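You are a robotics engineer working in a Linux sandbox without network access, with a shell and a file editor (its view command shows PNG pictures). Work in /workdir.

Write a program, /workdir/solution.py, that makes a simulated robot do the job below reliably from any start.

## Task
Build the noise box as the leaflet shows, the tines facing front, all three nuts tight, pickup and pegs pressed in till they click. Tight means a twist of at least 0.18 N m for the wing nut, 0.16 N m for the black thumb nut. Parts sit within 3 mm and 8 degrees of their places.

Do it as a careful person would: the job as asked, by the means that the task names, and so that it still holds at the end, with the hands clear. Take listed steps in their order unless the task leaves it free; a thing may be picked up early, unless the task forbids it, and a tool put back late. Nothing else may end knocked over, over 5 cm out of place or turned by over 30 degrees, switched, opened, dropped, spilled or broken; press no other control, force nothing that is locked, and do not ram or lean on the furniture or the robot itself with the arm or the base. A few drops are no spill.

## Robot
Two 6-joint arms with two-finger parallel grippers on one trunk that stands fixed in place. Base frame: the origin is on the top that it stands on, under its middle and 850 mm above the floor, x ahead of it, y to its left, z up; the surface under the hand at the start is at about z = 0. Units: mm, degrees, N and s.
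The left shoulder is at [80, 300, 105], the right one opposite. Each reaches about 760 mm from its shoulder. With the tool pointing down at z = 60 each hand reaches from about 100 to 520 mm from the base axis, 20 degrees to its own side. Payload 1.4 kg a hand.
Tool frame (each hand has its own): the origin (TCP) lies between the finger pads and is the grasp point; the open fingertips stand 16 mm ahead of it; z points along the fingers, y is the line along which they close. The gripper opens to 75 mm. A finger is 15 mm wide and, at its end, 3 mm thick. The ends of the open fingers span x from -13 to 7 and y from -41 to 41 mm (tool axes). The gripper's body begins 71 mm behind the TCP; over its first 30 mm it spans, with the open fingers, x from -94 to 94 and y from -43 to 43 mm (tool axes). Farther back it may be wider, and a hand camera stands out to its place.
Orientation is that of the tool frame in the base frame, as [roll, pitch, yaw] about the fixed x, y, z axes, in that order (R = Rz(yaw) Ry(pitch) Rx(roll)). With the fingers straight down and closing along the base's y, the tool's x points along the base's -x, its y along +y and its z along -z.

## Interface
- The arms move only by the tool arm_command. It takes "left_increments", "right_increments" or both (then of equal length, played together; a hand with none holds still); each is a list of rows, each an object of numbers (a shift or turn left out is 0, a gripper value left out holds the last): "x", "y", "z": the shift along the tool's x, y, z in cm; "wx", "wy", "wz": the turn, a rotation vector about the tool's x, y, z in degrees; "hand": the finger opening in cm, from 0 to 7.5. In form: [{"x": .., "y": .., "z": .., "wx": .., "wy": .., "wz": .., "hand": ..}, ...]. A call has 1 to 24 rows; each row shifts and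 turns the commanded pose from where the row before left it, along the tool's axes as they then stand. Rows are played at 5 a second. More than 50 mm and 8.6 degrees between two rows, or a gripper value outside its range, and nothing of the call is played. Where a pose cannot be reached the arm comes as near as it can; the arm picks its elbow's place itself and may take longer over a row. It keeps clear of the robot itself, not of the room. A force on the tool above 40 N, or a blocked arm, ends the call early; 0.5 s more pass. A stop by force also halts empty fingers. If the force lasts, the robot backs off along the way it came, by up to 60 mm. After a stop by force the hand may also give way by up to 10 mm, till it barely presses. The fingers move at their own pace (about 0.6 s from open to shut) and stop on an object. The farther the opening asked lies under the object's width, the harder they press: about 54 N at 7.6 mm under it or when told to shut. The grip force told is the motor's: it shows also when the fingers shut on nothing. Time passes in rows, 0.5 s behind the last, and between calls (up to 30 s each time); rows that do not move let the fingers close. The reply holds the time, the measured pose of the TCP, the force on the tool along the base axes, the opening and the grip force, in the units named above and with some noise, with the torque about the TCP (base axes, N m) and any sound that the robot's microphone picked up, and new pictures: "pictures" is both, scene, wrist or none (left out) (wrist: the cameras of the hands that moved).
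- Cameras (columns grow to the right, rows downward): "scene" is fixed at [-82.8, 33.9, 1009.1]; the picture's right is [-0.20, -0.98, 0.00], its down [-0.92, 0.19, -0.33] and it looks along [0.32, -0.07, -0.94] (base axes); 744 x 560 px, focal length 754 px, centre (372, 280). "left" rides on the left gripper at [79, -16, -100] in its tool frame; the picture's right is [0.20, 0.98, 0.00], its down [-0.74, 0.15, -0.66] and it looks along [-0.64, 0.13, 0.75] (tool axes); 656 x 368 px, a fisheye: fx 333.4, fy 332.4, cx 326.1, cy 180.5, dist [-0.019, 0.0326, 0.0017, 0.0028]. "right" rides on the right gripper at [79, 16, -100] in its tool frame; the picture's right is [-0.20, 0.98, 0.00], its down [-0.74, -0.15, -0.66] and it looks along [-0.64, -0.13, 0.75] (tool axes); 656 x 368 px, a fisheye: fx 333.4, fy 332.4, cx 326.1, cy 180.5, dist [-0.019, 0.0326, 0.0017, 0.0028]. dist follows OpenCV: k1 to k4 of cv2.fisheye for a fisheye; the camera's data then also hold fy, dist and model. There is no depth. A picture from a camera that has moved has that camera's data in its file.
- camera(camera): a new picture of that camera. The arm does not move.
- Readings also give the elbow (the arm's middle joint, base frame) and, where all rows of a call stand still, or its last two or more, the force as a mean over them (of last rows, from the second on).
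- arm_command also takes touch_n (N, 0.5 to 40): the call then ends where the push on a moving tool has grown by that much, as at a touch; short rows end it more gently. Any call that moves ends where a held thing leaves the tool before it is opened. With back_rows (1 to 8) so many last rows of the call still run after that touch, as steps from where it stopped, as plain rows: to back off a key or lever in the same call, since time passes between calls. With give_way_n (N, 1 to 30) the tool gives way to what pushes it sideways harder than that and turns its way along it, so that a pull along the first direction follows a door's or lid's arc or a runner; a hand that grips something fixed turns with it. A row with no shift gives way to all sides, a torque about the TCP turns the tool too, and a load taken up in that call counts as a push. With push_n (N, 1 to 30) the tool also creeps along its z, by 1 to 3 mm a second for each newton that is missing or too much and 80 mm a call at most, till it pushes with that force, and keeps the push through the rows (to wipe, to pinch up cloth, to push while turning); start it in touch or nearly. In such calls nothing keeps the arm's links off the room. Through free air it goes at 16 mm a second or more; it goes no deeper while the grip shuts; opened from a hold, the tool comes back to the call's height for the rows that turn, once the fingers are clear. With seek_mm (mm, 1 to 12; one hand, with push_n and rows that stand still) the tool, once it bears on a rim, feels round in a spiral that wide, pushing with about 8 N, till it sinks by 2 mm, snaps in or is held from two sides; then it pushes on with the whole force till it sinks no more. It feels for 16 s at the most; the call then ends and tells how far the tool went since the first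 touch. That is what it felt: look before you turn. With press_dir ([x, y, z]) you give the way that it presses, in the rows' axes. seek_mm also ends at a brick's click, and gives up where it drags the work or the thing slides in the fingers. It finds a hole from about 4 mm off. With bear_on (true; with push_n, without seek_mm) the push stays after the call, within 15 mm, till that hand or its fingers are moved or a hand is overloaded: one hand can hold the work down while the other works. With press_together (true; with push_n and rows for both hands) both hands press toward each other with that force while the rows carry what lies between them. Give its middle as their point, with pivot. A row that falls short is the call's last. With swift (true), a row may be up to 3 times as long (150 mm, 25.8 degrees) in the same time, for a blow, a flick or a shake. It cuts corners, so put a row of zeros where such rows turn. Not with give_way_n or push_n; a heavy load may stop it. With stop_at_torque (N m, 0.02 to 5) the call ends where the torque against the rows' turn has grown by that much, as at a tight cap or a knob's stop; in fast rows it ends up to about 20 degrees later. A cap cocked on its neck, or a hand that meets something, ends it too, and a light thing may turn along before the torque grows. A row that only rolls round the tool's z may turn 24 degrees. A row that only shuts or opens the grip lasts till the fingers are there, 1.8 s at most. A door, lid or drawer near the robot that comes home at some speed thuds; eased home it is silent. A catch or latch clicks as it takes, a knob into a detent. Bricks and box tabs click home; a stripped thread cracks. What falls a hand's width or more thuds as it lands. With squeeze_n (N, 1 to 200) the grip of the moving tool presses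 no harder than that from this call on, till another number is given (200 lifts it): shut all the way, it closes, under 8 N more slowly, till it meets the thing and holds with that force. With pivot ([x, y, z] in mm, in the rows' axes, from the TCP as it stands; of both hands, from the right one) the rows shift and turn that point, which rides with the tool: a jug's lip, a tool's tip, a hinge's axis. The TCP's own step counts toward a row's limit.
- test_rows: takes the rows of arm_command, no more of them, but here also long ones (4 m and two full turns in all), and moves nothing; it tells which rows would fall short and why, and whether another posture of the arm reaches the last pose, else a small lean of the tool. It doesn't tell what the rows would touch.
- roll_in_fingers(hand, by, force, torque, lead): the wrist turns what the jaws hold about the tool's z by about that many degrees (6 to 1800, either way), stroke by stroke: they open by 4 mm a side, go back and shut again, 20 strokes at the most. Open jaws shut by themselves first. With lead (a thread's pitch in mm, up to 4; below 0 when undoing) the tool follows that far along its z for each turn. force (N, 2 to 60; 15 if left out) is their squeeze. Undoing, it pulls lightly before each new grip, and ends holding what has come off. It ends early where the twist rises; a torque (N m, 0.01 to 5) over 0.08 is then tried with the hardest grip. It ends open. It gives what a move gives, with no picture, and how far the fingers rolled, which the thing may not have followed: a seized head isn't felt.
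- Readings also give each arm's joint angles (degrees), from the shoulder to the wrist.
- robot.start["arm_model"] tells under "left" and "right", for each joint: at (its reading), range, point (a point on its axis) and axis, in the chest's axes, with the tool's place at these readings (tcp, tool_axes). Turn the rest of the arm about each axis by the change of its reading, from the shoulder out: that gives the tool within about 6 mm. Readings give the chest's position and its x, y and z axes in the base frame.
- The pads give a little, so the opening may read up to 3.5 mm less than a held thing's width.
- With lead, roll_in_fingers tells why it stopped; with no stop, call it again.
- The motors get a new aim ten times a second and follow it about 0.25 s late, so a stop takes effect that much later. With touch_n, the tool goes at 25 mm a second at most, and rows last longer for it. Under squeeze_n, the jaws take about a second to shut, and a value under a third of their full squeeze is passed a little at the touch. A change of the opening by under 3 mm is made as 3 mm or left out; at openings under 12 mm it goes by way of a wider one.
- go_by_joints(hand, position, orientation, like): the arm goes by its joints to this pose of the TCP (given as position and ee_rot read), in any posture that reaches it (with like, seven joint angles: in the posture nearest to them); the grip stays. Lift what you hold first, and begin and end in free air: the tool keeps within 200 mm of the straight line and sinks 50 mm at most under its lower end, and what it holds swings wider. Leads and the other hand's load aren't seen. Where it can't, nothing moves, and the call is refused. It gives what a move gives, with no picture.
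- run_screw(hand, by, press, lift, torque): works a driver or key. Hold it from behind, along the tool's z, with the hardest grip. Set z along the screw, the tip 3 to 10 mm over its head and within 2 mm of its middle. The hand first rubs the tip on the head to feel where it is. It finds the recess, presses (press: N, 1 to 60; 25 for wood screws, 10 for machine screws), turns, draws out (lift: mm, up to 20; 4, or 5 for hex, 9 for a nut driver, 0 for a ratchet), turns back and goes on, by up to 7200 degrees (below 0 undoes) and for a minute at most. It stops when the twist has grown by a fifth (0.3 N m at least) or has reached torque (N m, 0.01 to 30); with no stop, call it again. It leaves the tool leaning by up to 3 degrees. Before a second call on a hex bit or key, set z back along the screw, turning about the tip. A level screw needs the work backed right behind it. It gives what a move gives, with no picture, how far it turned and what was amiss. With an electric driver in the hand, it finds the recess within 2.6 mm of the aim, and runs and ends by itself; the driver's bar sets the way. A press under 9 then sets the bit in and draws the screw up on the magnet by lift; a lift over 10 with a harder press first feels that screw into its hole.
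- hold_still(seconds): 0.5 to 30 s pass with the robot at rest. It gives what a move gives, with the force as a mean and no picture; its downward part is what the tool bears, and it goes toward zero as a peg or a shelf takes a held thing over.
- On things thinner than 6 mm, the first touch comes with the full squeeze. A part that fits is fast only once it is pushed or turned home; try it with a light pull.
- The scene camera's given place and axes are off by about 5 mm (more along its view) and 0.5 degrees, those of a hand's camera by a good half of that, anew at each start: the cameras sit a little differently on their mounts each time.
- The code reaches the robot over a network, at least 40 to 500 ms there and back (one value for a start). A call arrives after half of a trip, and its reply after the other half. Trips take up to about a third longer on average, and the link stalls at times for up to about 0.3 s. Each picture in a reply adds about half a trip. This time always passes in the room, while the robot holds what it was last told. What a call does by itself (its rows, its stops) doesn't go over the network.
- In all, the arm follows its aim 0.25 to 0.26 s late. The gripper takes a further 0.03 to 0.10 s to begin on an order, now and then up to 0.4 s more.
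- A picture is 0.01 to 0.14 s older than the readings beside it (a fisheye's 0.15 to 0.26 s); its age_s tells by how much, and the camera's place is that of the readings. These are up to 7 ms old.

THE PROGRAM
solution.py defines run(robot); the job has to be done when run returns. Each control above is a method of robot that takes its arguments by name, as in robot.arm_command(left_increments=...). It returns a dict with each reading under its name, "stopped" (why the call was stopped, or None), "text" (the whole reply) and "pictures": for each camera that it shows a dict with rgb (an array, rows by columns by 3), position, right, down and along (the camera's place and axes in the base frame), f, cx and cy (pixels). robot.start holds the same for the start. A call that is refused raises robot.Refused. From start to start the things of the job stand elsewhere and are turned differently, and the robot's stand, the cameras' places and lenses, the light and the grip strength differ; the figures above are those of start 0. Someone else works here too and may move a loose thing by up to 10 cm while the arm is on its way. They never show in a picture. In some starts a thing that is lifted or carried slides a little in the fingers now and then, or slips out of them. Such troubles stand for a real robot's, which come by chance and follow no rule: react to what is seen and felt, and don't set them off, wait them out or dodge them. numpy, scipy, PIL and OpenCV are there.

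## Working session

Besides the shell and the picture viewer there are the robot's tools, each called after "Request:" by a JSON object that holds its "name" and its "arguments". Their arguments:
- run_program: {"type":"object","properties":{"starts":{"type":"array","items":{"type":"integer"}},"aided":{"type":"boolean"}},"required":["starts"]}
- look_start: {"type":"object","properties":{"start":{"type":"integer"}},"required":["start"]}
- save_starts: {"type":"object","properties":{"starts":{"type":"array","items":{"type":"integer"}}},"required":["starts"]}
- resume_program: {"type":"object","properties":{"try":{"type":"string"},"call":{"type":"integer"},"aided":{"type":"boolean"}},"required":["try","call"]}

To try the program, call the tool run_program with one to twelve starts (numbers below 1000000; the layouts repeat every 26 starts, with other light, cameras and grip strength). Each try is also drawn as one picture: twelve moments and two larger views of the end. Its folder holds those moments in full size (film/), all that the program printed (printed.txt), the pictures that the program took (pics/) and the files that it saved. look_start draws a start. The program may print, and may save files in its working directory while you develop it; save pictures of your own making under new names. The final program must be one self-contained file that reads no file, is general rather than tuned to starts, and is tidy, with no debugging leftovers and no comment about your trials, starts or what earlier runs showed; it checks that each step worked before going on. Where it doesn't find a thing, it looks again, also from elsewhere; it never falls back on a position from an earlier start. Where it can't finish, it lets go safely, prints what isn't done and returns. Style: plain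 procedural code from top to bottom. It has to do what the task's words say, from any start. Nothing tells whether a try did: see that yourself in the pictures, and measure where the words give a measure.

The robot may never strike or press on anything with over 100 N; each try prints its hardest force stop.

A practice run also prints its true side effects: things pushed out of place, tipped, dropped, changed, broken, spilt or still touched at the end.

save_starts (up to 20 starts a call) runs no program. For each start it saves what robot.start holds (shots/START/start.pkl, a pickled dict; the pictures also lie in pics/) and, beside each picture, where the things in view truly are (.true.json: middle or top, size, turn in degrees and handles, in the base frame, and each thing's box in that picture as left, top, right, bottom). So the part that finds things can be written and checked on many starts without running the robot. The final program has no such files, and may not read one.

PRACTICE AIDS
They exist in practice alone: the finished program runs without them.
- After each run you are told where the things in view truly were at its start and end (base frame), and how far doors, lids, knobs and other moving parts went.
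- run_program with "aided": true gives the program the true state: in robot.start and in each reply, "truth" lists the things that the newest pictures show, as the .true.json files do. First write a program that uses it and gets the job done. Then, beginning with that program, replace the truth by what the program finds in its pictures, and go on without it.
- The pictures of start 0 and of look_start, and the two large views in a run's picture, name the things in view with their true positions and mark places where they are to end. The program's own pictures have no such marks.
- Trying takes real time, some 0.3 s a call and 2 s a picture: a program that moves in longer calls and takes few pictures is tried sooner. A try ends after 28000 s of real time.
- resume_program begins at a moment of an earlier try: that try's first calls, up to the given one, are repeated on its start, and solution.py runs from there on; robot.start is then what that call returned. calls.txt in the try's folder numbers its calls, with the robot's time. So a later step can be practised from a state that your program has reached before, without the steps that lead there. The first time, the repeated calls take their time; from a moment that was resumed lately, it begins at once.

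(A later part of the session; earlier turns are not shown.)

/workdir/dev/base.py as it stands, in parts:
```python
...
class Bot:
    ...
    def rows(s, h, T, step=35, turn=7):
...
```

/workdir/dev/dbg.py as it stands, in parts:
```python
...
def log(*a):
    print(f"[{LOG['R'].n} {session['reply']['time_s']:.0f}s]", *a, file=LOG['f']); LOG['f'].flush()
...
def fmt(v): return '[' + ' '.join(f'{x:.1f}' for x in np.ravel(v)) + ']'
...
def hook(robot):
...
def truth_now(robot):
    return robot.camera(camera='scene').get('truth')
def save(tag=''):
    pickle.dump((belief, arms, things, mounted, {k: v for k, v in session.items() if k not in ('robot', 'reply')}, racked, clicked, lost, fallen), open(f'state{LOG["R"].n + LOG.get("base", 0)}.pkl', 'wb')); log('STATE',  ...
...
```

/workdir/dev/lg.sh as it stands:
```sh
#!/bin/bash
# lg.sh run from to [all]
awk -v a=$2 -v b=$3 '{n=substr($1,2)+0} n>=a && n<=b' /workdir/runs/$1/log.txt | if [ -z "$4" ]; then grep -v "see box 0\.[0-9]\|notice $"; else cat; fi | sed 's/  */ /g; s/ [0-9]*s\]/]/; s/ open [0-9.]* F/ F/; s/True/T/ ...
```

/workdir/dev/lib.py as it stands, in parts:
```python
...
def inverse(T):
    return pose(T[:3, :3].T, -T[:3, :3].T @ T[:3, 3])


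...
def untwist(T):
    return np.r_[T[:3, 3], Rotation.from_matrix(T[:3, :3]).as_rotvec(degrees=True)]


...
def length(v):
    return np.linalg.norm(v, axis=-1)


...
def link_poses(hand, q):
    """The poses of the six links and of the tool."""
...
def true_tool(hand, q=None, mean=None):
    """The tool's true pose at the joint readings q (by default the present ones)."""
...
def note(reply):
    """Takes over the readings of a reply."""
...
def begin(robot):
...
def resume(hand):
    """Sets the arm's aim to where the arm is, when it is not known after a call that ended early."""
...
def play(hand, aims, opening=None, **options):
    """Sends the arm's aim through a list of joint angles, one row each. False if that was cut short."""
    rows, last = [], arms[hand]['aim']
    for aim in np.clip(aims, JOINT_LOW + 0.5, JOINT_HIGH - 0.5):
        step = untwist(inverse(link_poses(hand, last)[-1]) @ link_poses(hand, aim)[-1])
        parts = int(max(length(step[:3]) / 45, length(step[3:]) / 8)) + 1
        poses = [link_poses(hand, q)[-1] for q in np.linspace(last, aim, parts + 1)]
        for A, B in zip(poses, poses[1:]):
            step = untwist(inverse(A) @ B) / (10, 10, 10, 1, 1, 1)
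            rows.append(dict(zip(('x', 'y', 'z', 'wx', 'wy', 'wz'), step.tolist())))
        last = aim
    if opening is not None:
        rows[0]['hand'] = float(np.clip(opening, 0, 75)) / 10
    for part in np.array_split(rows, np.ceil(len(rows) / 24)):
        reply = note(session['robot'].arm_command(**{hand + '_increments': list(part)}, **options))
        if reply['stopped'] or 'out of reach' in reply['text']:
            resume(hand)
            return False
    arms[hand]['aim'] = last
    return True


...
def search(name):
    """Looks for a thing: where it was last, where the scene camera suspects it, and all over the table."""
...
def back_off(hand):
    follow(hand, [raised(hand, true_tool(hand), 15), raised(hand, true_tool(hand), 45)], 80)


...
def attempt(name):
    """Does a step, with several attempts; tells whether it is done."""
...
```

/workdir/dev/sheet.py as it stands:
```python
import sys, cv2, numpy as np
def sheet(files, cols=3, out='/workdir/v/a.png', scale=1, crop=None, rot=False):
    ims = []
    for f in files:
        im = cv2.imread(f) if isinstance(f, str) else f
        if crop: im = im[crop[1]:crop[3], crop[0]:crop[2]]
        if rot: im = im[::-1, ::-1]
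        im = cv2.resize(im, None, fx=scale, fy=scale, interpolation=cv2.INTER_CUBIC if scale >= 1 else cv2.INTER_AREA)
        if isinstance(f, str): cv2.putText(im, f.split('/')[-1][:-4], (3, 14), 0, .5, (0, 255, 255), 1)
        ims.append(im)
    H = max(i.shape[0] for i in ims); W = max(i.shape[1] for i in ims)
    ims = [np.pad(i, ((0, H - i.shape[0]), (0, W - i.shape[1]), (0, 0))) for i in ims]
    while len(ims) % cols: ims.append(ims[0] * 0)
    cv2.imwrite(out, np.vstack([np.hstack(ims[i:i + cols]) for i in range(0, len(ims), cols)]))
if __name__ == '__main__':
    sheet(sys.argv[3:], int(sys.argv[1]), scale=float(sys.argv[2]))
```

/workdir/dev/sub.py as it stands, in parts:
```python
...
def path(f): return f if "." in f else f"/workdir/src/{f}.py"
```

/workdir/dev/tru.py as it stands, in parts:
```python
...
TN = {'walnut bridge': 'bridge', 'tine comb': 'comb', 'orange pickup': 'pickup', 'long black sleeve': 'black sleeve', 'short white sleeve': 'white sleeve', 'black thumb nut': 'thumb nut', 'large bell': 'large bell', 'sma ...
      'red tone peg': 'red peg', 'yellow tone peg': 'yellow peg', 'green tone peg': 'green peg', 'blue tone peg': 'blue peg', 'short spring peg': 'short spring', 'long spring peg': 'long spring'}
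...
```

View /workdir/v/a.png

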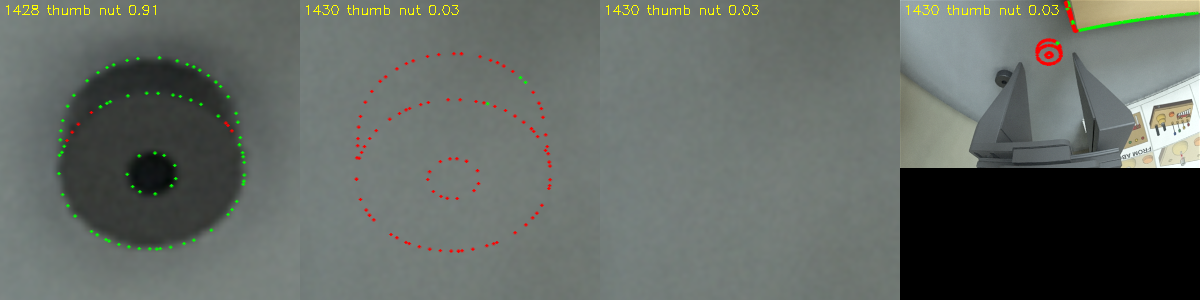

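```bash
cd /workdir/dev; cat rec.py | head -50; cat > exp15.py <<'EOF'
"""the job without screwing, with parts let fall on their way"""
from dbg import *
import os, re
def make(chance=0.6, only=None, seed=0):
  def run(robot):
    start = int(re.findall(r'\d+', os.getcwd())[-1]); rng = np.random.default_rng(start + seed)
    R = hook(robot); lib.ATTEMPTS = 5; S = {'armed': False, 'want': None}
    lib.screw_down = lambda hand, name: lib.back_off(hand)
    p0 = lib.play
    def play_(hand, aims, opening=None, **o):
        load = arms[hand]['load']
        if not (S['armed'] and load and len(aims) > 6): return p0(hand, aims, opening, **o)
        S.update(armed=False, want=None)
        k = int(rng.uniform(0.25, 1.0) * (len(aims) - 4)); rows, last = [], arms[hand]['aim']
        if k > 14: p0(hand, aims[:k - 8]); aims = aims[k - 8:]; k = 8; last = arms[hand]['aim']
        for i, q in enumerate(aims[:k + 3]):
            s = untwist(inverse(link_poses(hand, last)[-1]) @ link_poses(hand, q)[-1]) / (10, 10, 10, 1, 1, 1); last = q
            f = min(1, 4.9 / (length(s[:3]) + 1e-9), 8.5 / (length(s[3:]) + 1e-9))
            rows.append(dict(zip(('x', 'y', 'z', 'wx', 'wy', 'wz'), (s * f).tolist())))
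        rows[k]['hand'] = min(arms[hand]['opening'] + 7, 75) / 10
        lib.note(R.arm_command(**{hand + '_increments': rows})); lib.resume(hand); S['fell'] = hand
        log('SLIP', load['name'], fmt(true_tool(hand)[:3, 3]))
        return False
    lib.play = play_
    h0 = lib.holds
    lib.holds = lambda hand: h0(hand) and S.get('fell') != hand
    l0, t0, r0 = lib.lift, lib.thread_on, lib.recover
    def lift_(hand):
        S['armed'] = S['want'] == 'lift'; l0(hand)
    def thread_(hand):
        S['armed'] = bool(S['want']); t0(hand)
    def recover_(name, count):
        r0(name, count)
        if S.pop('fell', None):
            S['truth'] = [(t['centre'], t.get('tilt')) for t in truth_now(R) if TN.get(t['name'], t['name']) in name]
            log('FELL', S['truth']); save('fell ' + name)
    lib.lift, lib.thread_on, lib.recover = lift_, thread_, recover_
    begin(R); lib.attempt('survey'); out = []
    import io, contextlib
    for name in SEATS:
        drop = rng.random() < chance and (only is None or name in only); S.update(want=('lift' if rng.random() < 0.2 else 'way') if drop else None, truth=None)
        save('before ' + name); n0 = R.n; buf = io.StringIO()
        try:
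            with contextlib.redirect_stdout(buf): ok = lib.attempt(name)
        except Exception: traceback.print_exc(file=sys.stdout); break
        said = [l.split(': ', 1)[1].replace('the ' + name, '') for l in buf.getvalue().strip().split('\n') if ': ' in l]
        if drop or said: print(name, 'OK' if ok else 'FAILED', f'{n0}+{R.n - n0}', re.sub(r'\.\d+| ', '', str(S['truth'])) if drop else 'nodrop', '|'.join(said[1 if drop else 0:]))
        if not ok and name in ('bridge', 'comb'): break
  return run
EOF
cd ..; cat > solution.py <<'EOF'
import sys; sys.path.insert(0,'/workdir/dev')
from exp15 import make
run = make()
EOF
```

```text
import pickle, glob, cv2, numpy as np, time
class Rec:
    """records every call; notes added with .mark()"""
    def __init__(s, robot):
        s.robot = robot; s.start = robot.start; s.Refused = robot.Refused; s.f = open('rec.pkl', 'wb'); s.n = 0; s.put('start', {}, robot.start)
    def put(s, name, kw, r):
        d = {k: v for k, v in r.items() if k != 'pictures'}
        d['pictures'] = {c: {k: v for k, v in p.items() if k != 'rgb'} for c, p in (r.get('pictures') or {}).items()}
        pickle.dump((name, kw, d), s.f); s.f.flush()
    def mark(s, tag, **kw): pickle.dump(('mark', dict(kw, tag=tag), {'pictures': {}}), s.f); s.f.flush()
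    def __getattr__(s, name):
        def call(**kw):
            try: r = getattr(s.robot, name)(**kw)
            except s.Refused as e:
                print('REFUSED', name, e); pickle.dump((name, kw, {'refused': str(e), 'pictures': {}}), s.f); s.f.flush(); raise
            s.n += 1; s.put(name, kw, r)
            if (r.get('stopped') and 'torque grew' not in r['stopped']) or 'out of reach' in r.get('text', ''): print('  !! call', s.n, name, r.get('stopped'), [l for l in r['text'].split('\n') if 'reach' in l][:1])
            return r
        return call
def records(run, lazy=False):
    run = min(glob.glob(f'/workdir/runs/{run}*'), key=len); out = []; f = open(run + '/rec.pkl', 'rb')
    files = {c: sorted(glob.glob(f'{run}/pics/*_{c}.png'), key=lambda x: int(x.split('/')[-1].split('_')[0])) for c in ('left', 'right', 'scene')}
    while True:
        try: name, kw, d = pickle.load(f)
        except Exception: break
        for c, p in d['pictures'].items(): p['file'] = files[c].pop(0) if files[c] else None
        out.append((name, kw, d))
    return out
def full(d):
    d = dict(d); d['pictures'] = {c: dict(p, rgb=cv2.imread(p['file'])[:, :, ::-1].copy()) for c, p in d['pictures'].items()}
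    return d
class End(BaseException): pass
class Replay:
    class Refused(Exception): pass
    def __init__(s, run):
        s.R = [r for r in records(run) if r[0] != 'mark']; s.start = full(s.R[0][2]); s.n = 0
    def mark(s, *a, **k): pass
    def __getattr__(s, name):
        def call(**kw):
            s.n += 1
            if s.n >= len(s.R) or s.R[s.n][0] != name: raise End(f'{s.n} wanted {name}')
            if 'refused' in s.R[s.n][2]: raise s.Refused(s.R[s.n][2]['refused'])
            return full(s.R[s.n][2])
        return call
```

Request:
{"name": "run_program", "arguments": {"starts": [156,157,158,159,160,161,162,163], "aided": true}}

```text
start 156: the program ran to its end; ended at 1641 s after 933 calls; force stops 0; side effects: none; picture: runs/036_start156/film.png
truly, at the start (base frame, mm): noise box body middle [208.0, -22.0, 55.0], turned -92.0 degrees; walnut bridge middle [323.0, -348.0, 5.0], turned -50.0 degrees; tine comb middle [361.0, 123.0, 5.0], turned -69.0 degrees; long black sleeve middle [152.0, -227.0, 15.0], turned -116.0 degrees; large bell middle [167.0, -288.0, 12.0], turned -103.0 degrees; short white sleeve middle [205.0, -225.0, 11.0], turned -102.0 degrees; small bell middle [447.0, -238.0, 10.0], turned -80.0 degrees; wing nut middle [390.0, -24.0, 9.0], turned -53.0 degrees; wing nut middle [376.0, -71.0, 9.0], turned 29.0 degrees; orange pickup middle [387.0, -169.0, 11.0], turned -111.0 degrees; black thumb nut middle [314.0, -214.0, 5.0], turned -69.0 degrees; short spring peg middle [220.0, 186.0, 36.0], turned -69.0 degrees; long spring peg middle [245.0, 242.0, 50.0], turned -69.0 degrees; red tone peg middle [163.0, 211.0, 35.0], turned -69.0 degrees; yellow tone peg middle [261.0, 201.0, 43.0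], turned -69.0 degrees; green tone peg middle [179.0, 170.0, 51.0], turned -69.0 degrees
truly, at the end (base frame, mm): noise box body middle [205.0, -29.0, 55.0], turned -94.0 degrees; walnut bridge middle [199.0, 39.0, 48.0], turned 86.0 degrees; tine comb middle [175.0, 42.0, 58.0], turned -95.0 degrees; large bell middle [170.0, -112.0, 64.0], turned -136.0 degrees; small bell middle [170.0, -112.0, 91.0], turned -19.0 degrees; wing nut middle [201.0, 70.0, 76.0], turned 145.0 degrees; wing nut middle [196.0, 10.0, 76.0], turned -44.0 degrees; orange pickup middle [174.0, -40.0, 44.0], turned -101.0 degrees; black thumb nut middle [170.0, -112.0, 111.0], turned -132.0 degrees; short spring peg middle [255.0, -85.0, 61.0], turned -110.0 degrees; long spring peg middle [252.0, -132.0, 75.0], turned -170.0 degrees; red tone peg middle [267.0, 75.0, 60.0], turned -140.0 degrees; yellow tone peg middle [264.0, 41.0, 68.0], turned -155.0 degrees; green tone peg middle [262.0, 7.0, 76.0], turned -95.0 degrees; blue tone peg middle [259.0, -27.0, 84.0], turned -78.0 degrees; noise box leaflet middle [543.0, 27.0, 133.0], turned -89.0 degrees
bridge OK 36+65 [([323,-349,5],0)] 
comb OK 101+106 [([207,49,51],6)] the fingers missed | is no longer in its place
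pickup OK 317+64 [([386,-169,11],0)] 
black sleeve OK 381+58 [([155,-225,15],0)] 
large bell OK 439+66 [([208,-223,13],2)] 
white sleeve OK 505+62 [([204,-221,11],0)] 
small bell OK 567+65 [([361,-175,10],0)] 
long spring OK 840+93 nodrop  is not seen in the fingers| is not seen in the fingers|the box is not seen

start 157: the program ran to its end; ended at 279 s after 121 calls; force stops 0; side effects: none; picture: runs/036_start157/film.png
truly, at the start (base frame, mm): noise box body middle [247.0, 0.0, 55.0], turned -80.0 degrees; walnut bridge middle [400.0, -281.0, 5.0], turned -103.0 degrees; tine comb middle [396.0, 85.0, 5.0], turned -90.0 degrees; long black sleeve middle [170.0, -202.0, 15.0], turned -70.0 degrees; large bell middle [181.0, -279.0, 12.0], turned -118.0 degrees; short white sleeve middle [204.0, -184.0, 11.0], turned -89.0 degrees; small bell middle [281.0, -283.0, 10.0], turned -125.0 degrees; wing nut middle [405.0, -14.0, 9.0], turned -19.0 degrees; wing nut middle [397.0, -96.0, 9.0], turned 23.0 degrees; orange pickup middle [418.0, -168.0, 11.0], turned -74.0 degrees; black thumb nut middle [300.0, -173.0, 5.0], turned -104.0 degrees; short spring peg middle [229.0, 222.0, 36.0], turned -113.0 degrees; long spring peg middle [287.0, 246.0, 50.0], turned -113.0 degrees; red tone peg middle [206.0, 280.0, 35.0], turned -113.0 degrees; yellow tone peg middle [270.0, 205.0, 43.0], turned -113.0 degrees; green tone peg middle [188.0, 239.0, 51.0], turned -113.0 degrees
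truly, at the end (base frame, mm): noise box body middle [247.0, 0.0, 55.0], turned -80.0 degrees; walnut bridge middle [411.0, -28.0, 18.0], turned -73.0 degrees; tine comb middle [396.0, 85.0, 5.0], turned -90.0 degrees; long black sleeve middle [170.0, -202.0, 15.0], turned -70.0 degrees; large bell middle [181.0, -279.0, 12.0], turned -118.0 degrees; short white sleeve middle [204.0, -184.0, 11.0], turned -89.0 degrees; small bell middle [281.0, -283.0, 10.0], turned -125.0 degrees; wing nut middle [405.0, -15.0, 9.0], turned -18.0 degrees; wing nut middle [397.0, -96.0, 9.0], turned 23.0 degrees; orange pickup middle [418.0, -168.0, 11.0], turned -74.0 degrees; short spring peg middle [229.0, 222.0, 36.0], turned -113.0 degrees; long spring peg middle [287.0, 246.0, 50.0], turned -113.0 degrees; red tone peg middle [206.0, 280.0, 35.0], turned -113.0 degrees; yellow tone peg middle [270.0, 205.0, 43.0], turned -113.0 degrees; green tone peg middle [188.0, 239.0, 51.0], turned -113.0 degrees; blue tone peg middle [246.0, 263.0, 59.0], turned -113.0 degrees
bridge FAILED 36+85 [([411,-28,18],145)] there is no room to take |there is no room to take |there is no room to take |there is no room to take

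start 158: the program ran to its end; ended at 395 s after 232 calls; force stops 0; side effects: none; picture: runs/036_start158/film.png
truly, at the start (base frame, mm): noise box body middle [276.0, -30.0, 55.0], turned -92.0 degrees; walnut bridge middle [493.0, -288.0, 5.0], turned -92.0 degrees; tine comb middle [438.0, 61.0, 5.0], turned -71.0 degrees; long black sleeve middle [131.0, -81.0, 15.0], turned -124.0 degrees; large bell middle [164.0, -256.0, 12.0], turned -113.0 degrees; short white sleeve middle [242.0, -254.0, 11.0], turned -117.0 degrees; small bell middle [376.0, -276.0, 10.0], turned -91.0 degrees; wing nut middle [438.0, -41.0, 9.0], turned -2.0 degrees; wing nut middle [403.0, -97.0, 9.0], turned 10.0 degrees; orange pickup middle [429.0, -164.0, 11.0], turned -85.0 degrees; black thumb nut middle [459.0, -103.0, 5.0], turned -100.0 degrees; short spring peg middle [359.0, 209.0, 36.0], turned -95.0 degrees; long spring peg middle [407.0, 249.0, 50.0], turned -95.0 degrees; red tone peg middle [319.0, 257.0, 35.0], turned -95.0 degrees; yellow tone peg middle [403.0, 205.0, 43.0], turned -95.0 degrees; green tone peg middle [315.0, 213.0, 51.0], turned -95.0 degrees
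truly, at the end (base frame, mm): noise box body middle [276.0, -30.0, 55.0], turned -92.0 degrees; walnut bridge middle [195.0, -353.0, 5.0], turned -180.0 degrees; tine comb middle [438.0, 61.0, 5.0], turned -71.0 degrees; long black sleeve middle [131.0, -81.0, 15.0], turned -124.0 degrees; large bell middle [164.0, -256.0, 12.0], turned -113.0 degrees; short white sleeve middle [242.0, -254.0, 11.0], turned -117.0 degrees; small bell middle [376.0, -276.0, 10.0], turned -91.0 degrees; wing nut middle [438.0, -41.0, 9.0], turned -2.0 degrees; wing nut middle [403.0, -97.0, 9.0], turned 10.0 degrees; orange pickup middle [429.0, -164.0, 11.0], turned -85.0 degrees; black thumb nut middle [459.0, -103.0, 5.0], turned -100.0 degrees; short spring peg middle [359.0, 209.0, 36.0], turned -95.0 degrees; long spring peg middle [407.0, 249.0, 50.0], turned -95.0 degrees; red tone peg middle [319.0, 257.0, 35.0], turned -95.0 degrees; yellow tone peg middle [403.0, 205.0, 43.0], turned -95.0 degrees; green tone peg middle [315.0, 213.0, 51.0], turned -95.0 degrees
bridge FAILED 32+200 nodrop  does not go on| does not go on|there is no room to take |there is no room to take |there is no room to take

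start 159: the program ran to its end; ended at 1778 s after 675 calls; force stops 0; side effects: none; picture: runs/036_start159/film.png
truly, at the start (base frame, mm): noise box body middle [232.0, 4.0, 55.0], turned -98.0 degrees; walnut bridge middle [408.0, -264.0, 5.0], turned -112.0 degrees; tine comb middle [404.0, 125.0, 5.0], turned -71.0 degrees; long black sleeve middle [89.0, -121.0, 15.0], turned -70.0 degrees; large bell middle [217.0, -316.0, 12.0], turned -125.0 degrees; short white sleeve middle [231.0, -246.0, 11.0], turned -97.0 degrees; small bell middle [339.0, -266.0, 10.0], turned -88.0 degrees; wing nut middle [417.0, 24.0, 9.0], turned -34.0 degrees; wing nut middle [402.0, -62.0, 9.0], turned 11.0 degrees; orange pickup middle [409.0, -145.0, 11.0], turned -88.0 degrees; black thumb nut middle [363.0, -166.0, 5.0], turned -82.0 degrees; short spring peg middle [239.0, 231.0, 36.0], turned -86.0 degrees; long spring peg middle [279.0, 277.0, 50.0], turned -86.0 degrees; red tone peg middle [192.0, 272.0, 35.0], turned -86.0 degrees; yellow tone peg middle [282.0, 233.0, 43.0], turned -86.0 degrees; green tone peg middle [195.0, 228.0, 51.0], turned -86.0 degrees
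truly, at the end (base frame, mm): noise box body middle [232.0, 4.0, 55.0], turned -98.0 degrees; walnut bridge middle [229.0, 72.0, 48.0], turned -98.0 degrees; tine comb middle [335.0, -82.0, 29.0], turned 49.0 degrees; long black sleeve middle [89.0, -121.0, 15.0], turned -70.0 degrees; large bell middle [217.0, -316.0, 12.0], turned -125.0 degrees; short white sleeve middle [231.0, -246.0, 11.0], turned -97.0 degrees; small bell middle [339.0, -266.0, 10.0], turned -88.0 degrees; wing nut middle [417.0, 24.0, 9.0], turned -34.0 degrees; wing nut middle [402.0, -62.0, 9.0], turned 11.0 degrees; orange pickup middle [409.0, -145.0, 11.0], turned -88.0 degrees; black thumb nut middle [363.0, -166.0, 5.0], turned -82.0 degrees; short spring peg middle [239.0, 231.0, 36.0], turned -86.0 degrees; long spring peg middle [279.0, 277.0, 50.0], turned -86.0 degrees; red tone peg middle [192.0, 272.0, 35.0], turned -86.0 degrees; yellow tone peg middle [282.0, 233.0, 43.0], turned -86.0 degrees; green tone peg middle [195.0, 228.0, 51.0], turned -86.0 degrees
comb FAILED 66+609 [([389,103,5],180)]  is not found| is not found| is not found| is not found

start 160: the program ran to its end; ended at 992 s after 414 calls; force stops 0; side effects: none; picture: runs/036_start160/film.png
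truly, at the start (base frame, mm): noise box body middle [199.0, -18.0, 55.0], turned -83.0 degrees; walnut bridge middle [397.0, -292.0, 5.0], turned -68.0 degrees; tine comb middle [391.0, 135.0, 5.0], turned -97.0 degrees; long black sleeve middle [146.0, -232.0, 15.0], turned -80.0 degrees; large bell middle [215.0, -334.0, 12.0], turned -102.0 degrees; short white sleeve middle [360.0, -95.0, 11.0], turned -84.0 degrees; small bell middle [327.0, -314.0, 10.0], turned -74.0 degrees; wing nut middle [350.0, 27.0, 9.0], turned -17.0 degrees; wing nut middle [344.0, -41.0, 9.0], turned -18.0 degrees; orange pickup middle [393.0, -148.0, 11.0], turned -69.0 degrees; black thumb nut middle [218.0, -255.0, 5.0], turned -87.0 degrees; short spring peg middle [247.0, 237.0, 36.0], turned -89.0 degrees; long spring peg middle [291.0, 281.0, 50.0], turned -89.0 degrees; red tone peg middle [203.0, 280.0, 35.0], turned -89.0 degrees; yellow tone peg middle [291.0, 237.0, 43.0], turned -89.0 degrees; green tone peg middle [203.0, 236.0, 51.0], turned -89.0 degrees
truly, at the end (base frame, mm): noise box body middle [199.0, -18.0, 55.0], turned -83.0 degrees; walnut bridge middle [356.0, -159.0, 10.0], turned -44.0 degrees; tine comb middle [391.0, 135.0, 5.0], turned -97.0 degrees; long black sleeve middle [146.0, -232.0, 15.0], turned -80.0 degrees; large bell middle [215.0, -334.0, 12.0], turned -102.0 degrees; short white sleeve middle [360.0, -95.0, 11.0], turned -84.0 degrees; small bell middle [327.0, -314.0, 10.0], turned -74.0 degrees; wing nut middle [350.0, 27.0, 9.0], turned -17.0 degrees; wing nut middle [344.0, -41.0, 9.0], turned -18.0 degrees; orange pickup middle [393.0, -148.0, 11.0], turned -69.0 degrees; black thumb nut middle [218.0, -255.0, 5.0], turned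 -87.0 degrees; short spring peg middle [247.0, 237.0, 36.0], turned -89.0 degrees; long spring peg middle [291.0, 281.0, 50.0], turned -89.0 degrees; red tone peg middle [203.0, 280.0, 35.0], turned -89.0 degrees; yellow tone peg middle [291.0, 237.0, 43.0], turned -89.0 degrees; green tone peg middle [203.0, 236.0, 51.0], turned -89.0 degrees
bridge FAILED 32+382 [([356,-159,10],90)] there is no room to take | is no longer in its place| is no longer in its place|there is no room to take

start 161: the program ran to its end; ended at 1527 s after 586 calls; force stops 0; side effects: none; picture: runs/036_start161/film.png
truly, at the start (base frame, mm): noise box body middle [260.0, -25.0, 55.0], turned -90.0 degrees; walnut bridge middle [389.0, -339.0, 5.0], turned -77.0 degrees; tine comb middle [426.0, 91.0, 5.0], turned -65.0 degrees; long black sleeve middle [357.0, -197.0, 15.0], turned -126.0 degrees; large bell middle [162.0, -258.0, 12.0], turned -89.0 degrees; short white sleeve middle [394.0, -202.0, 11.0], turned -96.0 degrees; small bell middle [501.0, -238.0, 10.0], turned -74.0 degrees; wing nut middle [391.0, -5.0, 9.0], turned -30.0 degrees; wing nut middle [430.0, -99.0, 9.0], turned 39.0 degrees; orange pickup middle [430.0, -155.0, 11.0], turned -92.0 degrees; black thumb nut middle [280.0, -258.0, 5.0], turned -59.0 degrees; short spring peg middle [231.0, 157.0, 36.0], turned -79.0 degrees; long spring peg middle [266.0, 209.0, 50.0], turned -79.0 degrees; red tone peg middle [179.0, 192.0, 35.0], turned -79.0 degrees; yellow tone peg middle [274.0, 166.0, 43.0], turned -79.0 degrees; green tone peg middle [188.0, 149.0, 51.0], turned -79.0 degrees
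truly, at the end (base frame, mm): noise box body middle [260.0, -25.0, 55.0], turned -90.0 degrees; walnut bridge middle [397.0, -227.0, 10.0], turned -19.0 degrees; tine comb middle [426.0, 91.0, 5.0], turned -65.0 degrees; long black sleeve middle [355.0, -196.0, 15.0], turned -126.0 degrees; large bell middle [162.0, -258.0, 12.0], turned -89.0 degrees; short white sleeve middle [393.0, -201.0, 11.0], turned -95.0 degrees; small bell middle [501.0, -238.0, 10.0], turned -74.0 degrees; wing nut middle [391.0, -5.0, 9.0], turned -30.0 degrees; wing nut middle [430.0, -99.0, 9.0], turned 39.0 degrees; orange pickup middle [430.0, -155.0, 11.0], turned -92.0 degrees; black thumb nut middle [280.0, -258.0, 5.0], turned -59.0 degrees; short spring peg middle [231.0, 157.0, 36.0], turned -79.0 degrees; long spring peg middle [266.0, 209.0, 50.0], turned -79.0 degrees; red tone peg middle [179.0, 192.0, 35.0], turned -79.0 degrees; yellow tone peg middle [274.0, 166.0, 43.0], turned -79.0 degrees; green tone peg middle [188.0, 149.0, 51.0], turned -79.0 degrees
bridge FAILED 56+530 [([397,-227,10],90)]  is not found| is not found| is not found| is not found

start 162: the program ran to its end; ended at 629 s after 255 calls; force stops 0; side effects: none; picture: runs/036_start162/film.png
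truly, at the start (base frame, mm): noise box body middle [272.0, 15.0, 55.0], turned -90.0 degrees; walnut bridge middle [431.0, -280.0, 5.0], turned -90.0 degrees; tine comb middle [449.0, 58.0, 5.0], turned -89.0 degrees; long black sleeve middle [264.0, -177.0, 15.0], turned -119.0 degrees; large bell middle [166.0, -298.0, 12.0], turned -84.0 degrees; short white sleeve middle [196.0, -204.0, 11.0], turned -65.0 degrees; small bell middle [338.0, -284.0, 10.0], turned -104.0 degrees; wing nut middle [402.0, -33.0, 9.0], turned -7.0 degrees; wing nut middle [463.0, -25.0, 9.0], turned 36.0 degrees; orange pickup middle [383.0, -163.0, 11.0], turned -70.0 degrees; black thumb nut middle [272.0, -279.0, 5.0], turned -130.0 degrees; short spring peg middle [363.0, 203.0, 36.0], turned -75.0 degrees; long spring peg middle [392.0, 258.0, 51.0], turned -77.0 degrees; red tone peg middle [309.0, 234.0, 35.0], turned -75.0 degrees; yellow tone peg middle [406.0, 214.0, 43.0], turned -75.0 degrees; green tone peg middle [321.0, 191.0, 51.0], turned -75.0 degrees
truly, at the end (base frame, mm): noise box body middle [272.0, 15.0, 55.0], turned -90.0 degrees; walnut bridge middle [402.0, 1.0, 10.0], turned -146.0 degrees; tine comb middle [449.0, 58.0, 5.0], turned -89.0 degrees; long black sleeve middle [264.0, -177.0, 15.0], turned -119.0 degrees; large bell middle [166.0, -298.0, 12.0], turned -84.0 degrees; short white sleeve middle [196.0, -204.0, 11.0], turned -65.0 degrees; small bell middle [338.0, -284.0, 10.0], turned -104.0 degrees; wing nut middle [402.0, -33.0, 9.0], turned -6.0 degrees; wing nut middle [463.0, -25.0, 9.0], turned 36.0 degrees; orange pickup middle [383.0, -163.0, 11.0], turned -70.0 degrees; black thumb nut middle [272.0, -279.0, 5.0], turned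 -130.0 degrees; short spring peg middle [363.0, 203.0, 36.0], turned -75.0 degrees; long spring peg middle [394.0, 257.0, 50.0], turned -77.0 degrees; red tone peg middle [309.0, 234.0, 35.0], turned -75.0 degrees; yellow tone peg middle [406.0, 214.0, 43.0], turned -75.0 degrees; green tone peg middle [321.0, 191.0, 51.0], turned -75.0 degrees
bridge FAILED 32+223 [([402,1,10],90)]  is no longer in its place| is no longer in its place| is no longer in its place| is no longer in its place

start 163: the program ran to its end; ended at 1633 s after 679 calls; force stops 0; side effects: none; picture: runs/036_start163/film.png
truly, at the start (base frame, mm): noise box body middle [197.0, -7.0, 55.0], turned -74.0 degrees; walnut bridge middle [348.0, -293.0, 5.0], turned -89.0 degrees; tine comb middle [392.0, 127.0, 5.0], turned -92.0 degrees; long black sleeve middle [215.0, -191.0, 15.0], turned -107.0 degrees; large bell middle [195.0, -314.0, 12.0], turned -93.0 degrees; short white sleeve middle [201.0, -231.0, 11.0], turned -113.0 degrees; small bell middle [284.0, -350.0, 10.0], turned -115.0 degrees; wing nut middle [387.0, -11.0, 9.0], turned 15.0 degrees; wing nut middle [380.0, -104.0, 9.0], turned -18.0 degrees; orange pickup middle [392.0, -161.0, 11.0], turned -81.0 degrees; black thumb nut middle [297.0, -251.0, 5.0], turned -84.0 degrees; short spring peg middle [305.0, 227.0, 36.0], turned -89.0 degrees; long spring peg middle [348.0, 272.0, 50.0], turned -89.0 degrees; red tone peg middle [260.0, 270.0, 35.0], turned -89.0 degrees; yellow tone peg middle [349.0, 228.0, 43.0], turned -89.0 degrees; green tone peg middle [261.0, 226.0, 51.0], turned -89.0 degrees
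truly, at the end (base frame, mm): noise box body middle [197.0, -7.0, 55.0], turned -74.0 degrees; walnut bridge middle [166.0, 54.0, 48.0], turned -74.0 degrees; tine comb middle [180.0, 45.0, 63.0], turned -77.0 degrees; long black sleeve middle [215.0, -191.0, 15.0], turned -107.0 degrees; large bell middle [195.0, -314.0, 12.0], turned -93.0 degrees; short white sleeve middle [201.0, -231.0, 11.0], turned -113.0 degrees; small bell middle [284.0, -350.0, 10.0], turned -115.0 degrees; wing nut middle [387.0, -11.0, 9.0], turned 15.0 degrees; wing nut middle [380.0, -104.0, 9.0], turned -18.0 degrees; orange pickup middle [392.0, -161.0, 11.0], turned -81.0 degrees; short spring peg middle [305.0, 227.0, 36.0], turned -89.0 degrees; long spring peg middle [348.0, 272.0, 50.0], turned -89.0 degrees; red tone peg middle [260.0, 270.0, 35.0], turned -89.0 degrees; yellow tone peg middle [349.0, 228.0, 43.0], turned -89.0 degrees; green tone peg middle [261.0, 226.0, 51.0], turned -89.0 degrees; blue tone peg middle [304.0, 271.0, 59.0], turned -89.0 degrees
comb FAILED 65+614 [([180,45,63],30)]  is not found| is not found| is not found| is not found
```

```bash
cd /workdir/dev; ./lg.sh 036_start158 32 235 | grep -v "see box" | awk 'NR<=45 || /PLAN|TROUBLE|RELEASE|notice/'
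```

```text
[32] travel right T [277.1 -309.7 336.2]
[32] STATE 32 before bridge
[32] PLAN bridge ('right', 'tilt 8')
[35] travel right T [502.4 -289.2 75.9]
[36] see bridge 0.5 0.51/1.19 69 [-4.1 2.0 -0.5 0 0 4.0]
[38] see bridge 0.6 0.61/1.28 149 [-0.2 0.1 -0.2 -0.2 0 0]
[39] settle T 1 [0.3 0.3 2.9 0 -0.4 0.2]
[40] glide T [0.6 0.5 0.1 0 0 0.2]
[41] see bridge 0.5 0.50/1.09 126 [1.3 -0.1 -0.9 -0.1 -0.1 0.2]
[42] settle T 1 [0 0.3 0.3 0.2 -0.2 -0.3]
[43] see bridge 0.6 0.58/1.16 151 [-0.9 0.2 -0.3 -0.2 -0.1 0.1]
[45] settle T 2 [-0.1 0.1 -0.7 0 -0.1 0.4]
[46] see bridge 0.5 0.51/1.11 132 [0.9 0 0.4 -0.2 0 0.1]
[48] load T 0.47/1.09 87 [-0.5 -0.6 -0.1 -0.5 -0.1 0.4] rel [304.3 237.0 -44.0 0.1 -0.4 179.9] F [1.5 0.5 -0.2]
[49] glide T [-1.3 0.2 3.5 0 -0.4 0]
[50] load T 0.57/1.20 104 [0 -0.1 0 -0.2 0.1 0] rel [304.9 238.0 -23.5 -0.2 0 179.9] F [0.2 0.3 -0.2]
[50] turn 180
[51] travel right T [264.3 30.9 99.1]
[52] load T 0.56/1.00 103 [0 0 0 -0.1 0 -0.1] rel [-0.8 -0.4 34.0 0.9 0.5 0.3] F [1.2 1.5 1.1]
[56] settle T 4 [-0.1 0.1 -0.8 -0.4 -0.6 0.1]
[57] load T 0.55/1.01 102 [0 0 0 -0.1 0.1 -0.1] rel [0.5 -0.9 32.4 0 -1.0 -0.1] F [-0.1 0.6 -0.8]
[60] settle T 3 [0.3 0.2 -0.6 -0.3 -0.7 -0.3]
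[61] load T 0.55/0.99 101 [0 0 0 -0.1 0 -0.1] rel [0.3 0 31.8 0.2 -1.0 0.3] F [0.7 0.8 -0.2]
[62] dip 14.3 T
[63] load T 0.54/0.95 101 [0 0 0 -0.1 0.2 0] rel [0.2 0 25.4 0.6 0.1 0.3] F [-0.6 -1.2 3.8]
[63] felt [0.6 26.3]
[64] dip -8.2 T
[65] load T 0.54/0.97 102 [-0.1 0 0 -0.1 -0.1 0] SLID 0.72/1.49 148 [-7.8 -0.3 -1.8 -1.5 1.7 0] rel [-8.1 -0.4 30.9 -1.2 1.0 0.3] F [1.0 0.6 -0.2]
[66] settle T 1 [-0.4 0.8 2.2 0.1 0.6 0]
[67] load T 0.73/1.53 150 [0 0 0 -0.1 -0.1 0] rel [0.3 -0.6 31.9 -1.2 -1.1 0] F [0.2 0.1 -0.8]
[68] dip 14.4 T
[69] load T 0.72/1.46 147 [0 0 0.1 0 0.2 0] rel [0.3 -0.6 25.3 -0.7 0 0] F [-2.3 -2.9 4.4]
[69] felt [0.7 26.3]
[70] dip -8.2 T
[71] load T 0.69/1.37 143 [0.1 0 0.1 0 0.3 0] rel [0.1 -0.8 35.7 -1.3 -0.9 -0.1] F [1.6 1.6 0.3]
[72] settle T 1 [-0.1 0.2 -0.8 0.3 0.5 -0.2]
[73] load T 0.71/1.42 148 [0 0 0 0 0.1 0] rel [0.5 -0.3 32.0 -0.9 -0.4 0.2] F [-0.5 -1.5 -0.6]
[74] dip 14.5 T
[75] load T 0.67/1.38 137 [0.1 0 0 0 0.1 0] rel [0.5 -0.4 26.2 -0.4 0.5 0.2] F [-1.7 -2.3 5.3]
[75] felt [0.4 26.4]
[76] dip -8.1 T
[77] load T 0.69/1.40 142 [0 0 0 0 0.1 0] rel [0.3 -0.4 33.0 -0.8 -0.1 0.2] F [0.7 1.9 0.1]
[78] settle T 1 [0 0.2 1.0 1.3 0.1 0.1]
[79] load T 0.68/1.40 140 [0.1 0 0 0 0 0] rel [-1.0 -0.4 30.1 -0.6 0.5 -0.1] F [0.2 0.4 -0.4]
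[80] dip 12.6 T
[111] TROUBLE the bridge does not go on
[175] TROUBLE the bridge does not go on
[178] RELEASE ('[259.9 -350.3 1.8] t3 h74', 'world 8', 'low 0')
[198] notice leaflet [519.8 -152.4 0] t0 h22 moved 12; bridge [250.8 -349.2 0] t0 h1 new
[198] PLAN bridge ('right', 'tilt 8')
[210] notice large bell [153.9 -260.9 0] t0 h-88 moved 17; bridge [181.9 -358.0 0] t0 h-89 new
[210] PLAN bridge None
[210] PLAN bridge None
[210] PLAN bridge None
[214] notice bridge [181.1 -359.0 0] t0 h-1 new
[214] PLAN bridge None
[214] PLAN bridge None
[214] PLAN bridge None
[214] TROUBLE there is no room to take the bridge
[218] PLAN bridge None
[218] PLAN bridge None
[218] PLAN bridge None
[221] notice black sleeve [126.1 -85.8 0] t0 h31 moved 11; bridge [180.1 -359.4 0] t0 h32 new
[221] PLAN bridge None
[221] PLAN bridge None
[221] PLAN bridge None
[221] TROUBLE there is no room to take the bridge
[225] PLAN bridge None
[225] PLAN bridge None
[225] PLAN bridge None
[228] notice bridge [180.2 -359.6 0] t0 h31 new
[228] PLAN bridge None
[228] PLAN bridge None
[228] PLAN bridge None
[228] TROUBLE there is no room to take the bridge
```

```bash
cd /workdir/dev; OMP_NUM_THREADS=1 python3 show.py 036_start158 3 420 36 36r 38 46 48 65
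```

```text
(no output)
```

View /workdir/v/a.png

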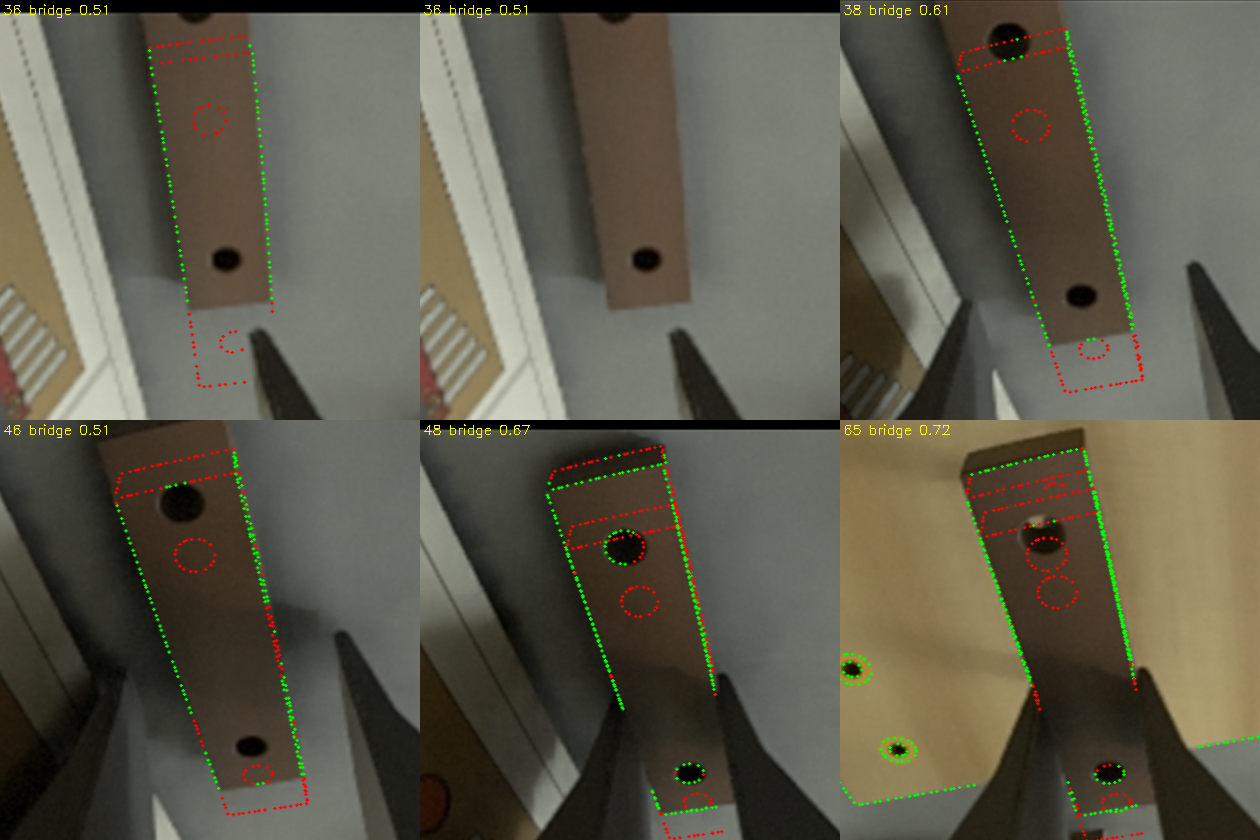

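```bash
cd /workdir/dev; cat > s11.py <<'EOF'
import glob,re,pickle,numpy as np
for f in sorted(glob.glob('/workdir/runs/0[123][0-9]_*/rec.pkl')):
    g=open(f,'rb'); R=[]
    while True:
        try: r=pickle.load(g)
        except Exception: break
        if r[0]!='mark' and 'refused' not in r[2]: R.append(r)
    for i,(name,kw,d) in enumerate(R):
        if 'left the tool' in (d.get('stopped') or ''):
            h='left' if 'left_increments' in kw else 'right'
            j=i-1
            while j>0 and R[j][2][h+'_finger_force']>5: j-=1
            p0=np.array(R[j+1][2][h+'_position']); p=np.array(d[h+'_position'])
            nm=''
            try:
                for l in open(f.replace('rec.pkl','log.txt')):
                    if int(l.split()[0][1:])>i: break
                    m=re.search(r'PLAN (.*?) [(N]',l)
                    if m: nm=m.group(1)
            except Exception: pass
            print(f.split('/')[3], i, nm, 'grip at',p0.round(), 'slip at',p.round(), 'dt %.1f'%(d['time_s']-R[j+1][2]['time_s']), 'calls',i-j-1, re.search(r'row \d+',d['stopped']).group(0) if 'row' in d['stopped'] else '', len(kw.get(h+'_increments',[])), 'open',R[i-1][2][h+'_opening'], 'F',R[i-1][2][h+'_finger_force'])
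EOF
python3 s11.py
```

```text
018_start3 453 right wing nut grip at [233.  39.  80.] slip at [226.  28.  83.] dt 4.3 calls 1 row 15 21 open 5.0 F 53.0
018_start3 511 right wing nut grip at [229.  40.  78.] slip at [237.  33.  77.] dt 1.7 calls 1 row 4 22 open 23.8 F 52.7Traceback (most recent call last):
  File "/workdir/dev/s11.py", line 12, in <module>
    while j>0 and R[j][2][h+'_finger_force']>5: j-=1
                  ~~~~~~~^^^^^^^^^^^^^^^^^^^
KeyError: 'right_finger_force'
```

```bash
cd /workdir/dev; for r in 159 160 162 163; do echo == $r; grep -E "SLIP|FELL|PLAN|RELEASE|TROUBLE|notice.*(comb|bridge).*new" ../runs/036_start$r/log.txt | sed 's/  */ /g; s/ [0-9]*s\]/]/' | cut -c1-130 | uniq -f1 | head -20; done
```

```text
== 159
[14] notice leaflet [482.6 -67.1 0.0] t0 h23 moved 17; stand [249.0 243.7 0.0] t0 h22 new; bridge [414.2 -275.9 0.0] t0 h24 new; c
[33] PLAN bridge ('right', 'tilt 8')
[66] PLAN comb ('left', 'tilt 8')
[83] SLIP comb [261.7 75.9 125.8]
[83] TROUBLE the comb did not get to its place
[89] FELL [([389.0, 103.0, 5.0], 180)]
[102] notice comb [375.4 85.4 8.8] t180 h143 new
[102] PLAN comb ('right', 'tilt -45') fallen [375.4 85.4 8.8] t180 h143 fits False world 45 17.7
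[117] RELEASE ('[383.2 -111.9 44.2] t86 h90', 'world -48', 'low 0')
[133] notice comb [377.7 -56.7 8.8] t180 h-150 new
[133] PLAN comb ('right', 'tilt -45') fallen [377.7 -56.7 8.8] t180 h-150 fits False world 45 17.7
[148] RELEASE ('[346.9 -111.0 43.1] t76 h91', 'world -58', 'low 0')
[279] TROUBLE the comb is not found
== 160
[14] notice stand [234.2 259.6 0.0] t0 h42 new; bridge [400.3 -286.9 0.0] t0 h43 new; left wing nut [340.1 -37.4 0.0] t0 h42 new; 
[18] notice comb [406.5 137.3 0.0] t0 h-27 new; right wing nut [343.9 30.8 0.0] t0 h-30 new
[32] PLAN bridge ('right', 'tilt 8')
[48] SLIP bridge [350.8 -82.7 111.7]
[48] TROUBLE the bridge did not get to its place
[54] FELL [([356.0, -159.0, 10.0], 90)]
[108] notice bridge [350.4 -157.2 0.0] t0 h-53 new
[108] PLAN bridge None
[108] TROUBLE there is no room to take the bridge
[112] PLAN bridge None
[192] notice leaflet [453.5 -105.4 0.0] t0 h-63 moved 8; bridge [349.6 -158.5 0.0] t0 h-56 new
[192] PLAN bridge ('left', 'tilt 32')
[199] TROUBLE the bridge is no longer in its place
[204] PLAN bridge None
[233] notice bridge [350.1 -171.5 0.0] t0 h29 new
[233] PLAN bridge ('right', 'tilt 16')
[240] TROUBLE the bridge is no longer in its place
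[245] PLAN bridge ('right', 'tilt 0')
[330] notice leaflet [443.8 -113.8 0.0] t0 h-48 moved 7; bridge [350.2 -158.7 0.0] t0 h-27 new
[330] PLAN bridge None
== 162
[14] notice stand [355.5 222.2 -0.0] t0 h-171 new; bridge [431.2 -282.6 -0.0] t0 h-177 new; comb [472.4 56.9 -0.0] t0 h-172 new; l
[32] PLAN bridge ('right', 'tilt 16')
[54] SLIP bridge [314.8 40.0 131.0]
[54] TROUBLE the bridge did not get to its place
[60] FELL [([402.0, 1.0, 10.0], 90)]
[72] notice bridge [395.0 -11.9 -0.0] t0 h116 new
[72] PLAN bridge ('left', 'tilt 0')
[78] TROUBLE the bridge is no longer in its place
[82] PLAN bridge ('left', 'tilt 16')
[118] notice bridge [388.1 -12.5 -0.0] t0 h157 new
[118] PLAN bridge ('left', 'tilt 16')
[154] notice bridge [388.0 -11.9 -0.0] t0 h152 new
[154] PLAN bridge ('left', 'tilt 24')
[189] notice bridge [388.5 -10.8 -0.0] t0 h139 new
[189] PLAN bridge ('left', 'tilt 0')
[224] notice bridge [387.5 -10.9 -0.0] t0 h149 new
[224] PLAN bridge ('right', 'tilt 8')
[231] TROUBLE the bridge is no longer in its place
[236] PLAN bridge ('left', 'tilt 24')
[242] TROUBLE the bridge is no longer in its place
== 163
[14] notice stand [294.5 253.8 0.0] t0 h35 new; bridge [349.3 -286.3 0.0] t0 h38 new; left wing nut [383.2 -4.5 0.0] t0 h37 new; b
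[18] notice comb [410.4 132.2 0.0] t0 h13 new
[32] PLAN bridge ('right', 'tilt 8')
[65] PLAN comb ('left', 'tilt 0')
[82] SLIP comb [144.3 55.1 100.2]
[82] TROUBLE the comb did not get to its place
[88] FELL [([180.0, 45.0, 63.0], 30)]
[213] TROUBLE the comb is not found
[438] notice comb [195.6 50.2 43.0] t0 h-104 new
[438] PLAN comb ('right', 'tilt 8')
[554] TROUBLE the comb is not found
```

```bash
cd /workdir/dev; sed -i "s/R\[j\]\[2\]\[h+'_finger_force'\]>5/R[j][2].get(h+'_finger_force',99)>5/; s/R\[j+1\]\[2\]\[h+'_position'\]/R[j+1][2].get(h+'_position',[0,0,0])/; s/R\[i-1\]\[2\]\[h+'_opening'\]/R[i-1][2].get(h+'_opening')/; s/R\[i-1\]\[2\]\[h+'_finger_force'\]/R[i-1][2].get(h+'_finger_force')/" s11.py; python3 s11.py
```

```text
018_start3 453 right wing nut grip at [233.  39.  80.] slip at [226.  28.  83.] dt 4.3 calls 1 row 15 21 open 5.0 F 53.0
018_start3 511 right wing nut grip at [229.  40.  78.] slip at [237.  33.  77.] dt 1.7 calls 1 row 4 22 open 23.8 F 52.7Traceback (most recent call last):
  File "/workdir/dev/s11.py", line 21, in <module>
    print(f.split('/')[3], i, nm, 'grip at',p0.round(), 'slip at',p.round(), 'dt %.1f'%(d['time_s']-R[j+1][2]['time_s']), 'calls',i-j-1, re.search(r'row \d+',d['stopped']).group(0) if 'row' in d['stopped'] else '', len(kw.get(h+'_increments',[])), 'open',R[i-1][2].get(h+'_opening'), 'F',R[i-1][2].get(h+'_finger_force'))
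                                                                                                    ~~~~~~~~~^^^^^^^^^^
KeyError: 'time_s'
```

```bash
cd /workdir/dev; sed -i "s/R\[j+1\]\[2\]\['time_s'\]/R[j+1][2].get('time_s',R[j+2][2].get('time_s',0))/" s11.py; python3 s11.py; grep -l "slipped out" ../runs/0[23]*/log.txt
```

```text
018_start3 453 right wing nut grip at [233.  39.  80.] slip at [226.  28.  83.] dt 4.3 calls 1 row 15 21 open 5.0 F 53.0
018_start3 511 right wing nut grip at [229.  40.  78.] slip at [237.  33.  77.] dt 1.7 calls 1 row 4 22 open 23.8 F 52.7
024_start17 192 large bell grip at [0 0 0] slip at [ 227. -212.  114.] dt 6.0 calls 5 row 5 18 open None F None
026_start11 531 small bell grip at [0 0 0] slip at [ 236. -201.  112.] dt 6.0 calls 5 row 6 18 open None F None
028_start29 497 large bell grip at [0 0 0] slip at [ 239. -271.   76.] dt 6.4 calls 5 row 5 14 open None F None
028_start38 268 right wing nut grip at [0 0 0] slip at [469. -23.  42.] dt 2.3 calls 3 row 6 8 open None F None
028_start40 47 bridge grip at [0 0 0] slip at [ 426. -142.   86.] dt 5.9 calls 5 row 7 23 open None F None
028_start40 442 pickup grip at [0 0 0] slip at [ 389. -154.  132.] dt 5.7 calls 5 row 5 19 open None F None
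029_start114 912 short spring grip at [0 0 0] slip at [329. 110. 131.] dt 6.2 calls 5 row 5 19 open None F None
029_start121 46 bridge grip at [0 0 0] slip at [ 389. -329.   42.] dt 2.1 calls 3 row 6 8 open None F None
029_start122 523 white sleeve grip at [0 0 0] slip at [ 218. -212.   96.] dt 7.7 calls 5 row 5 19 open None F None
```

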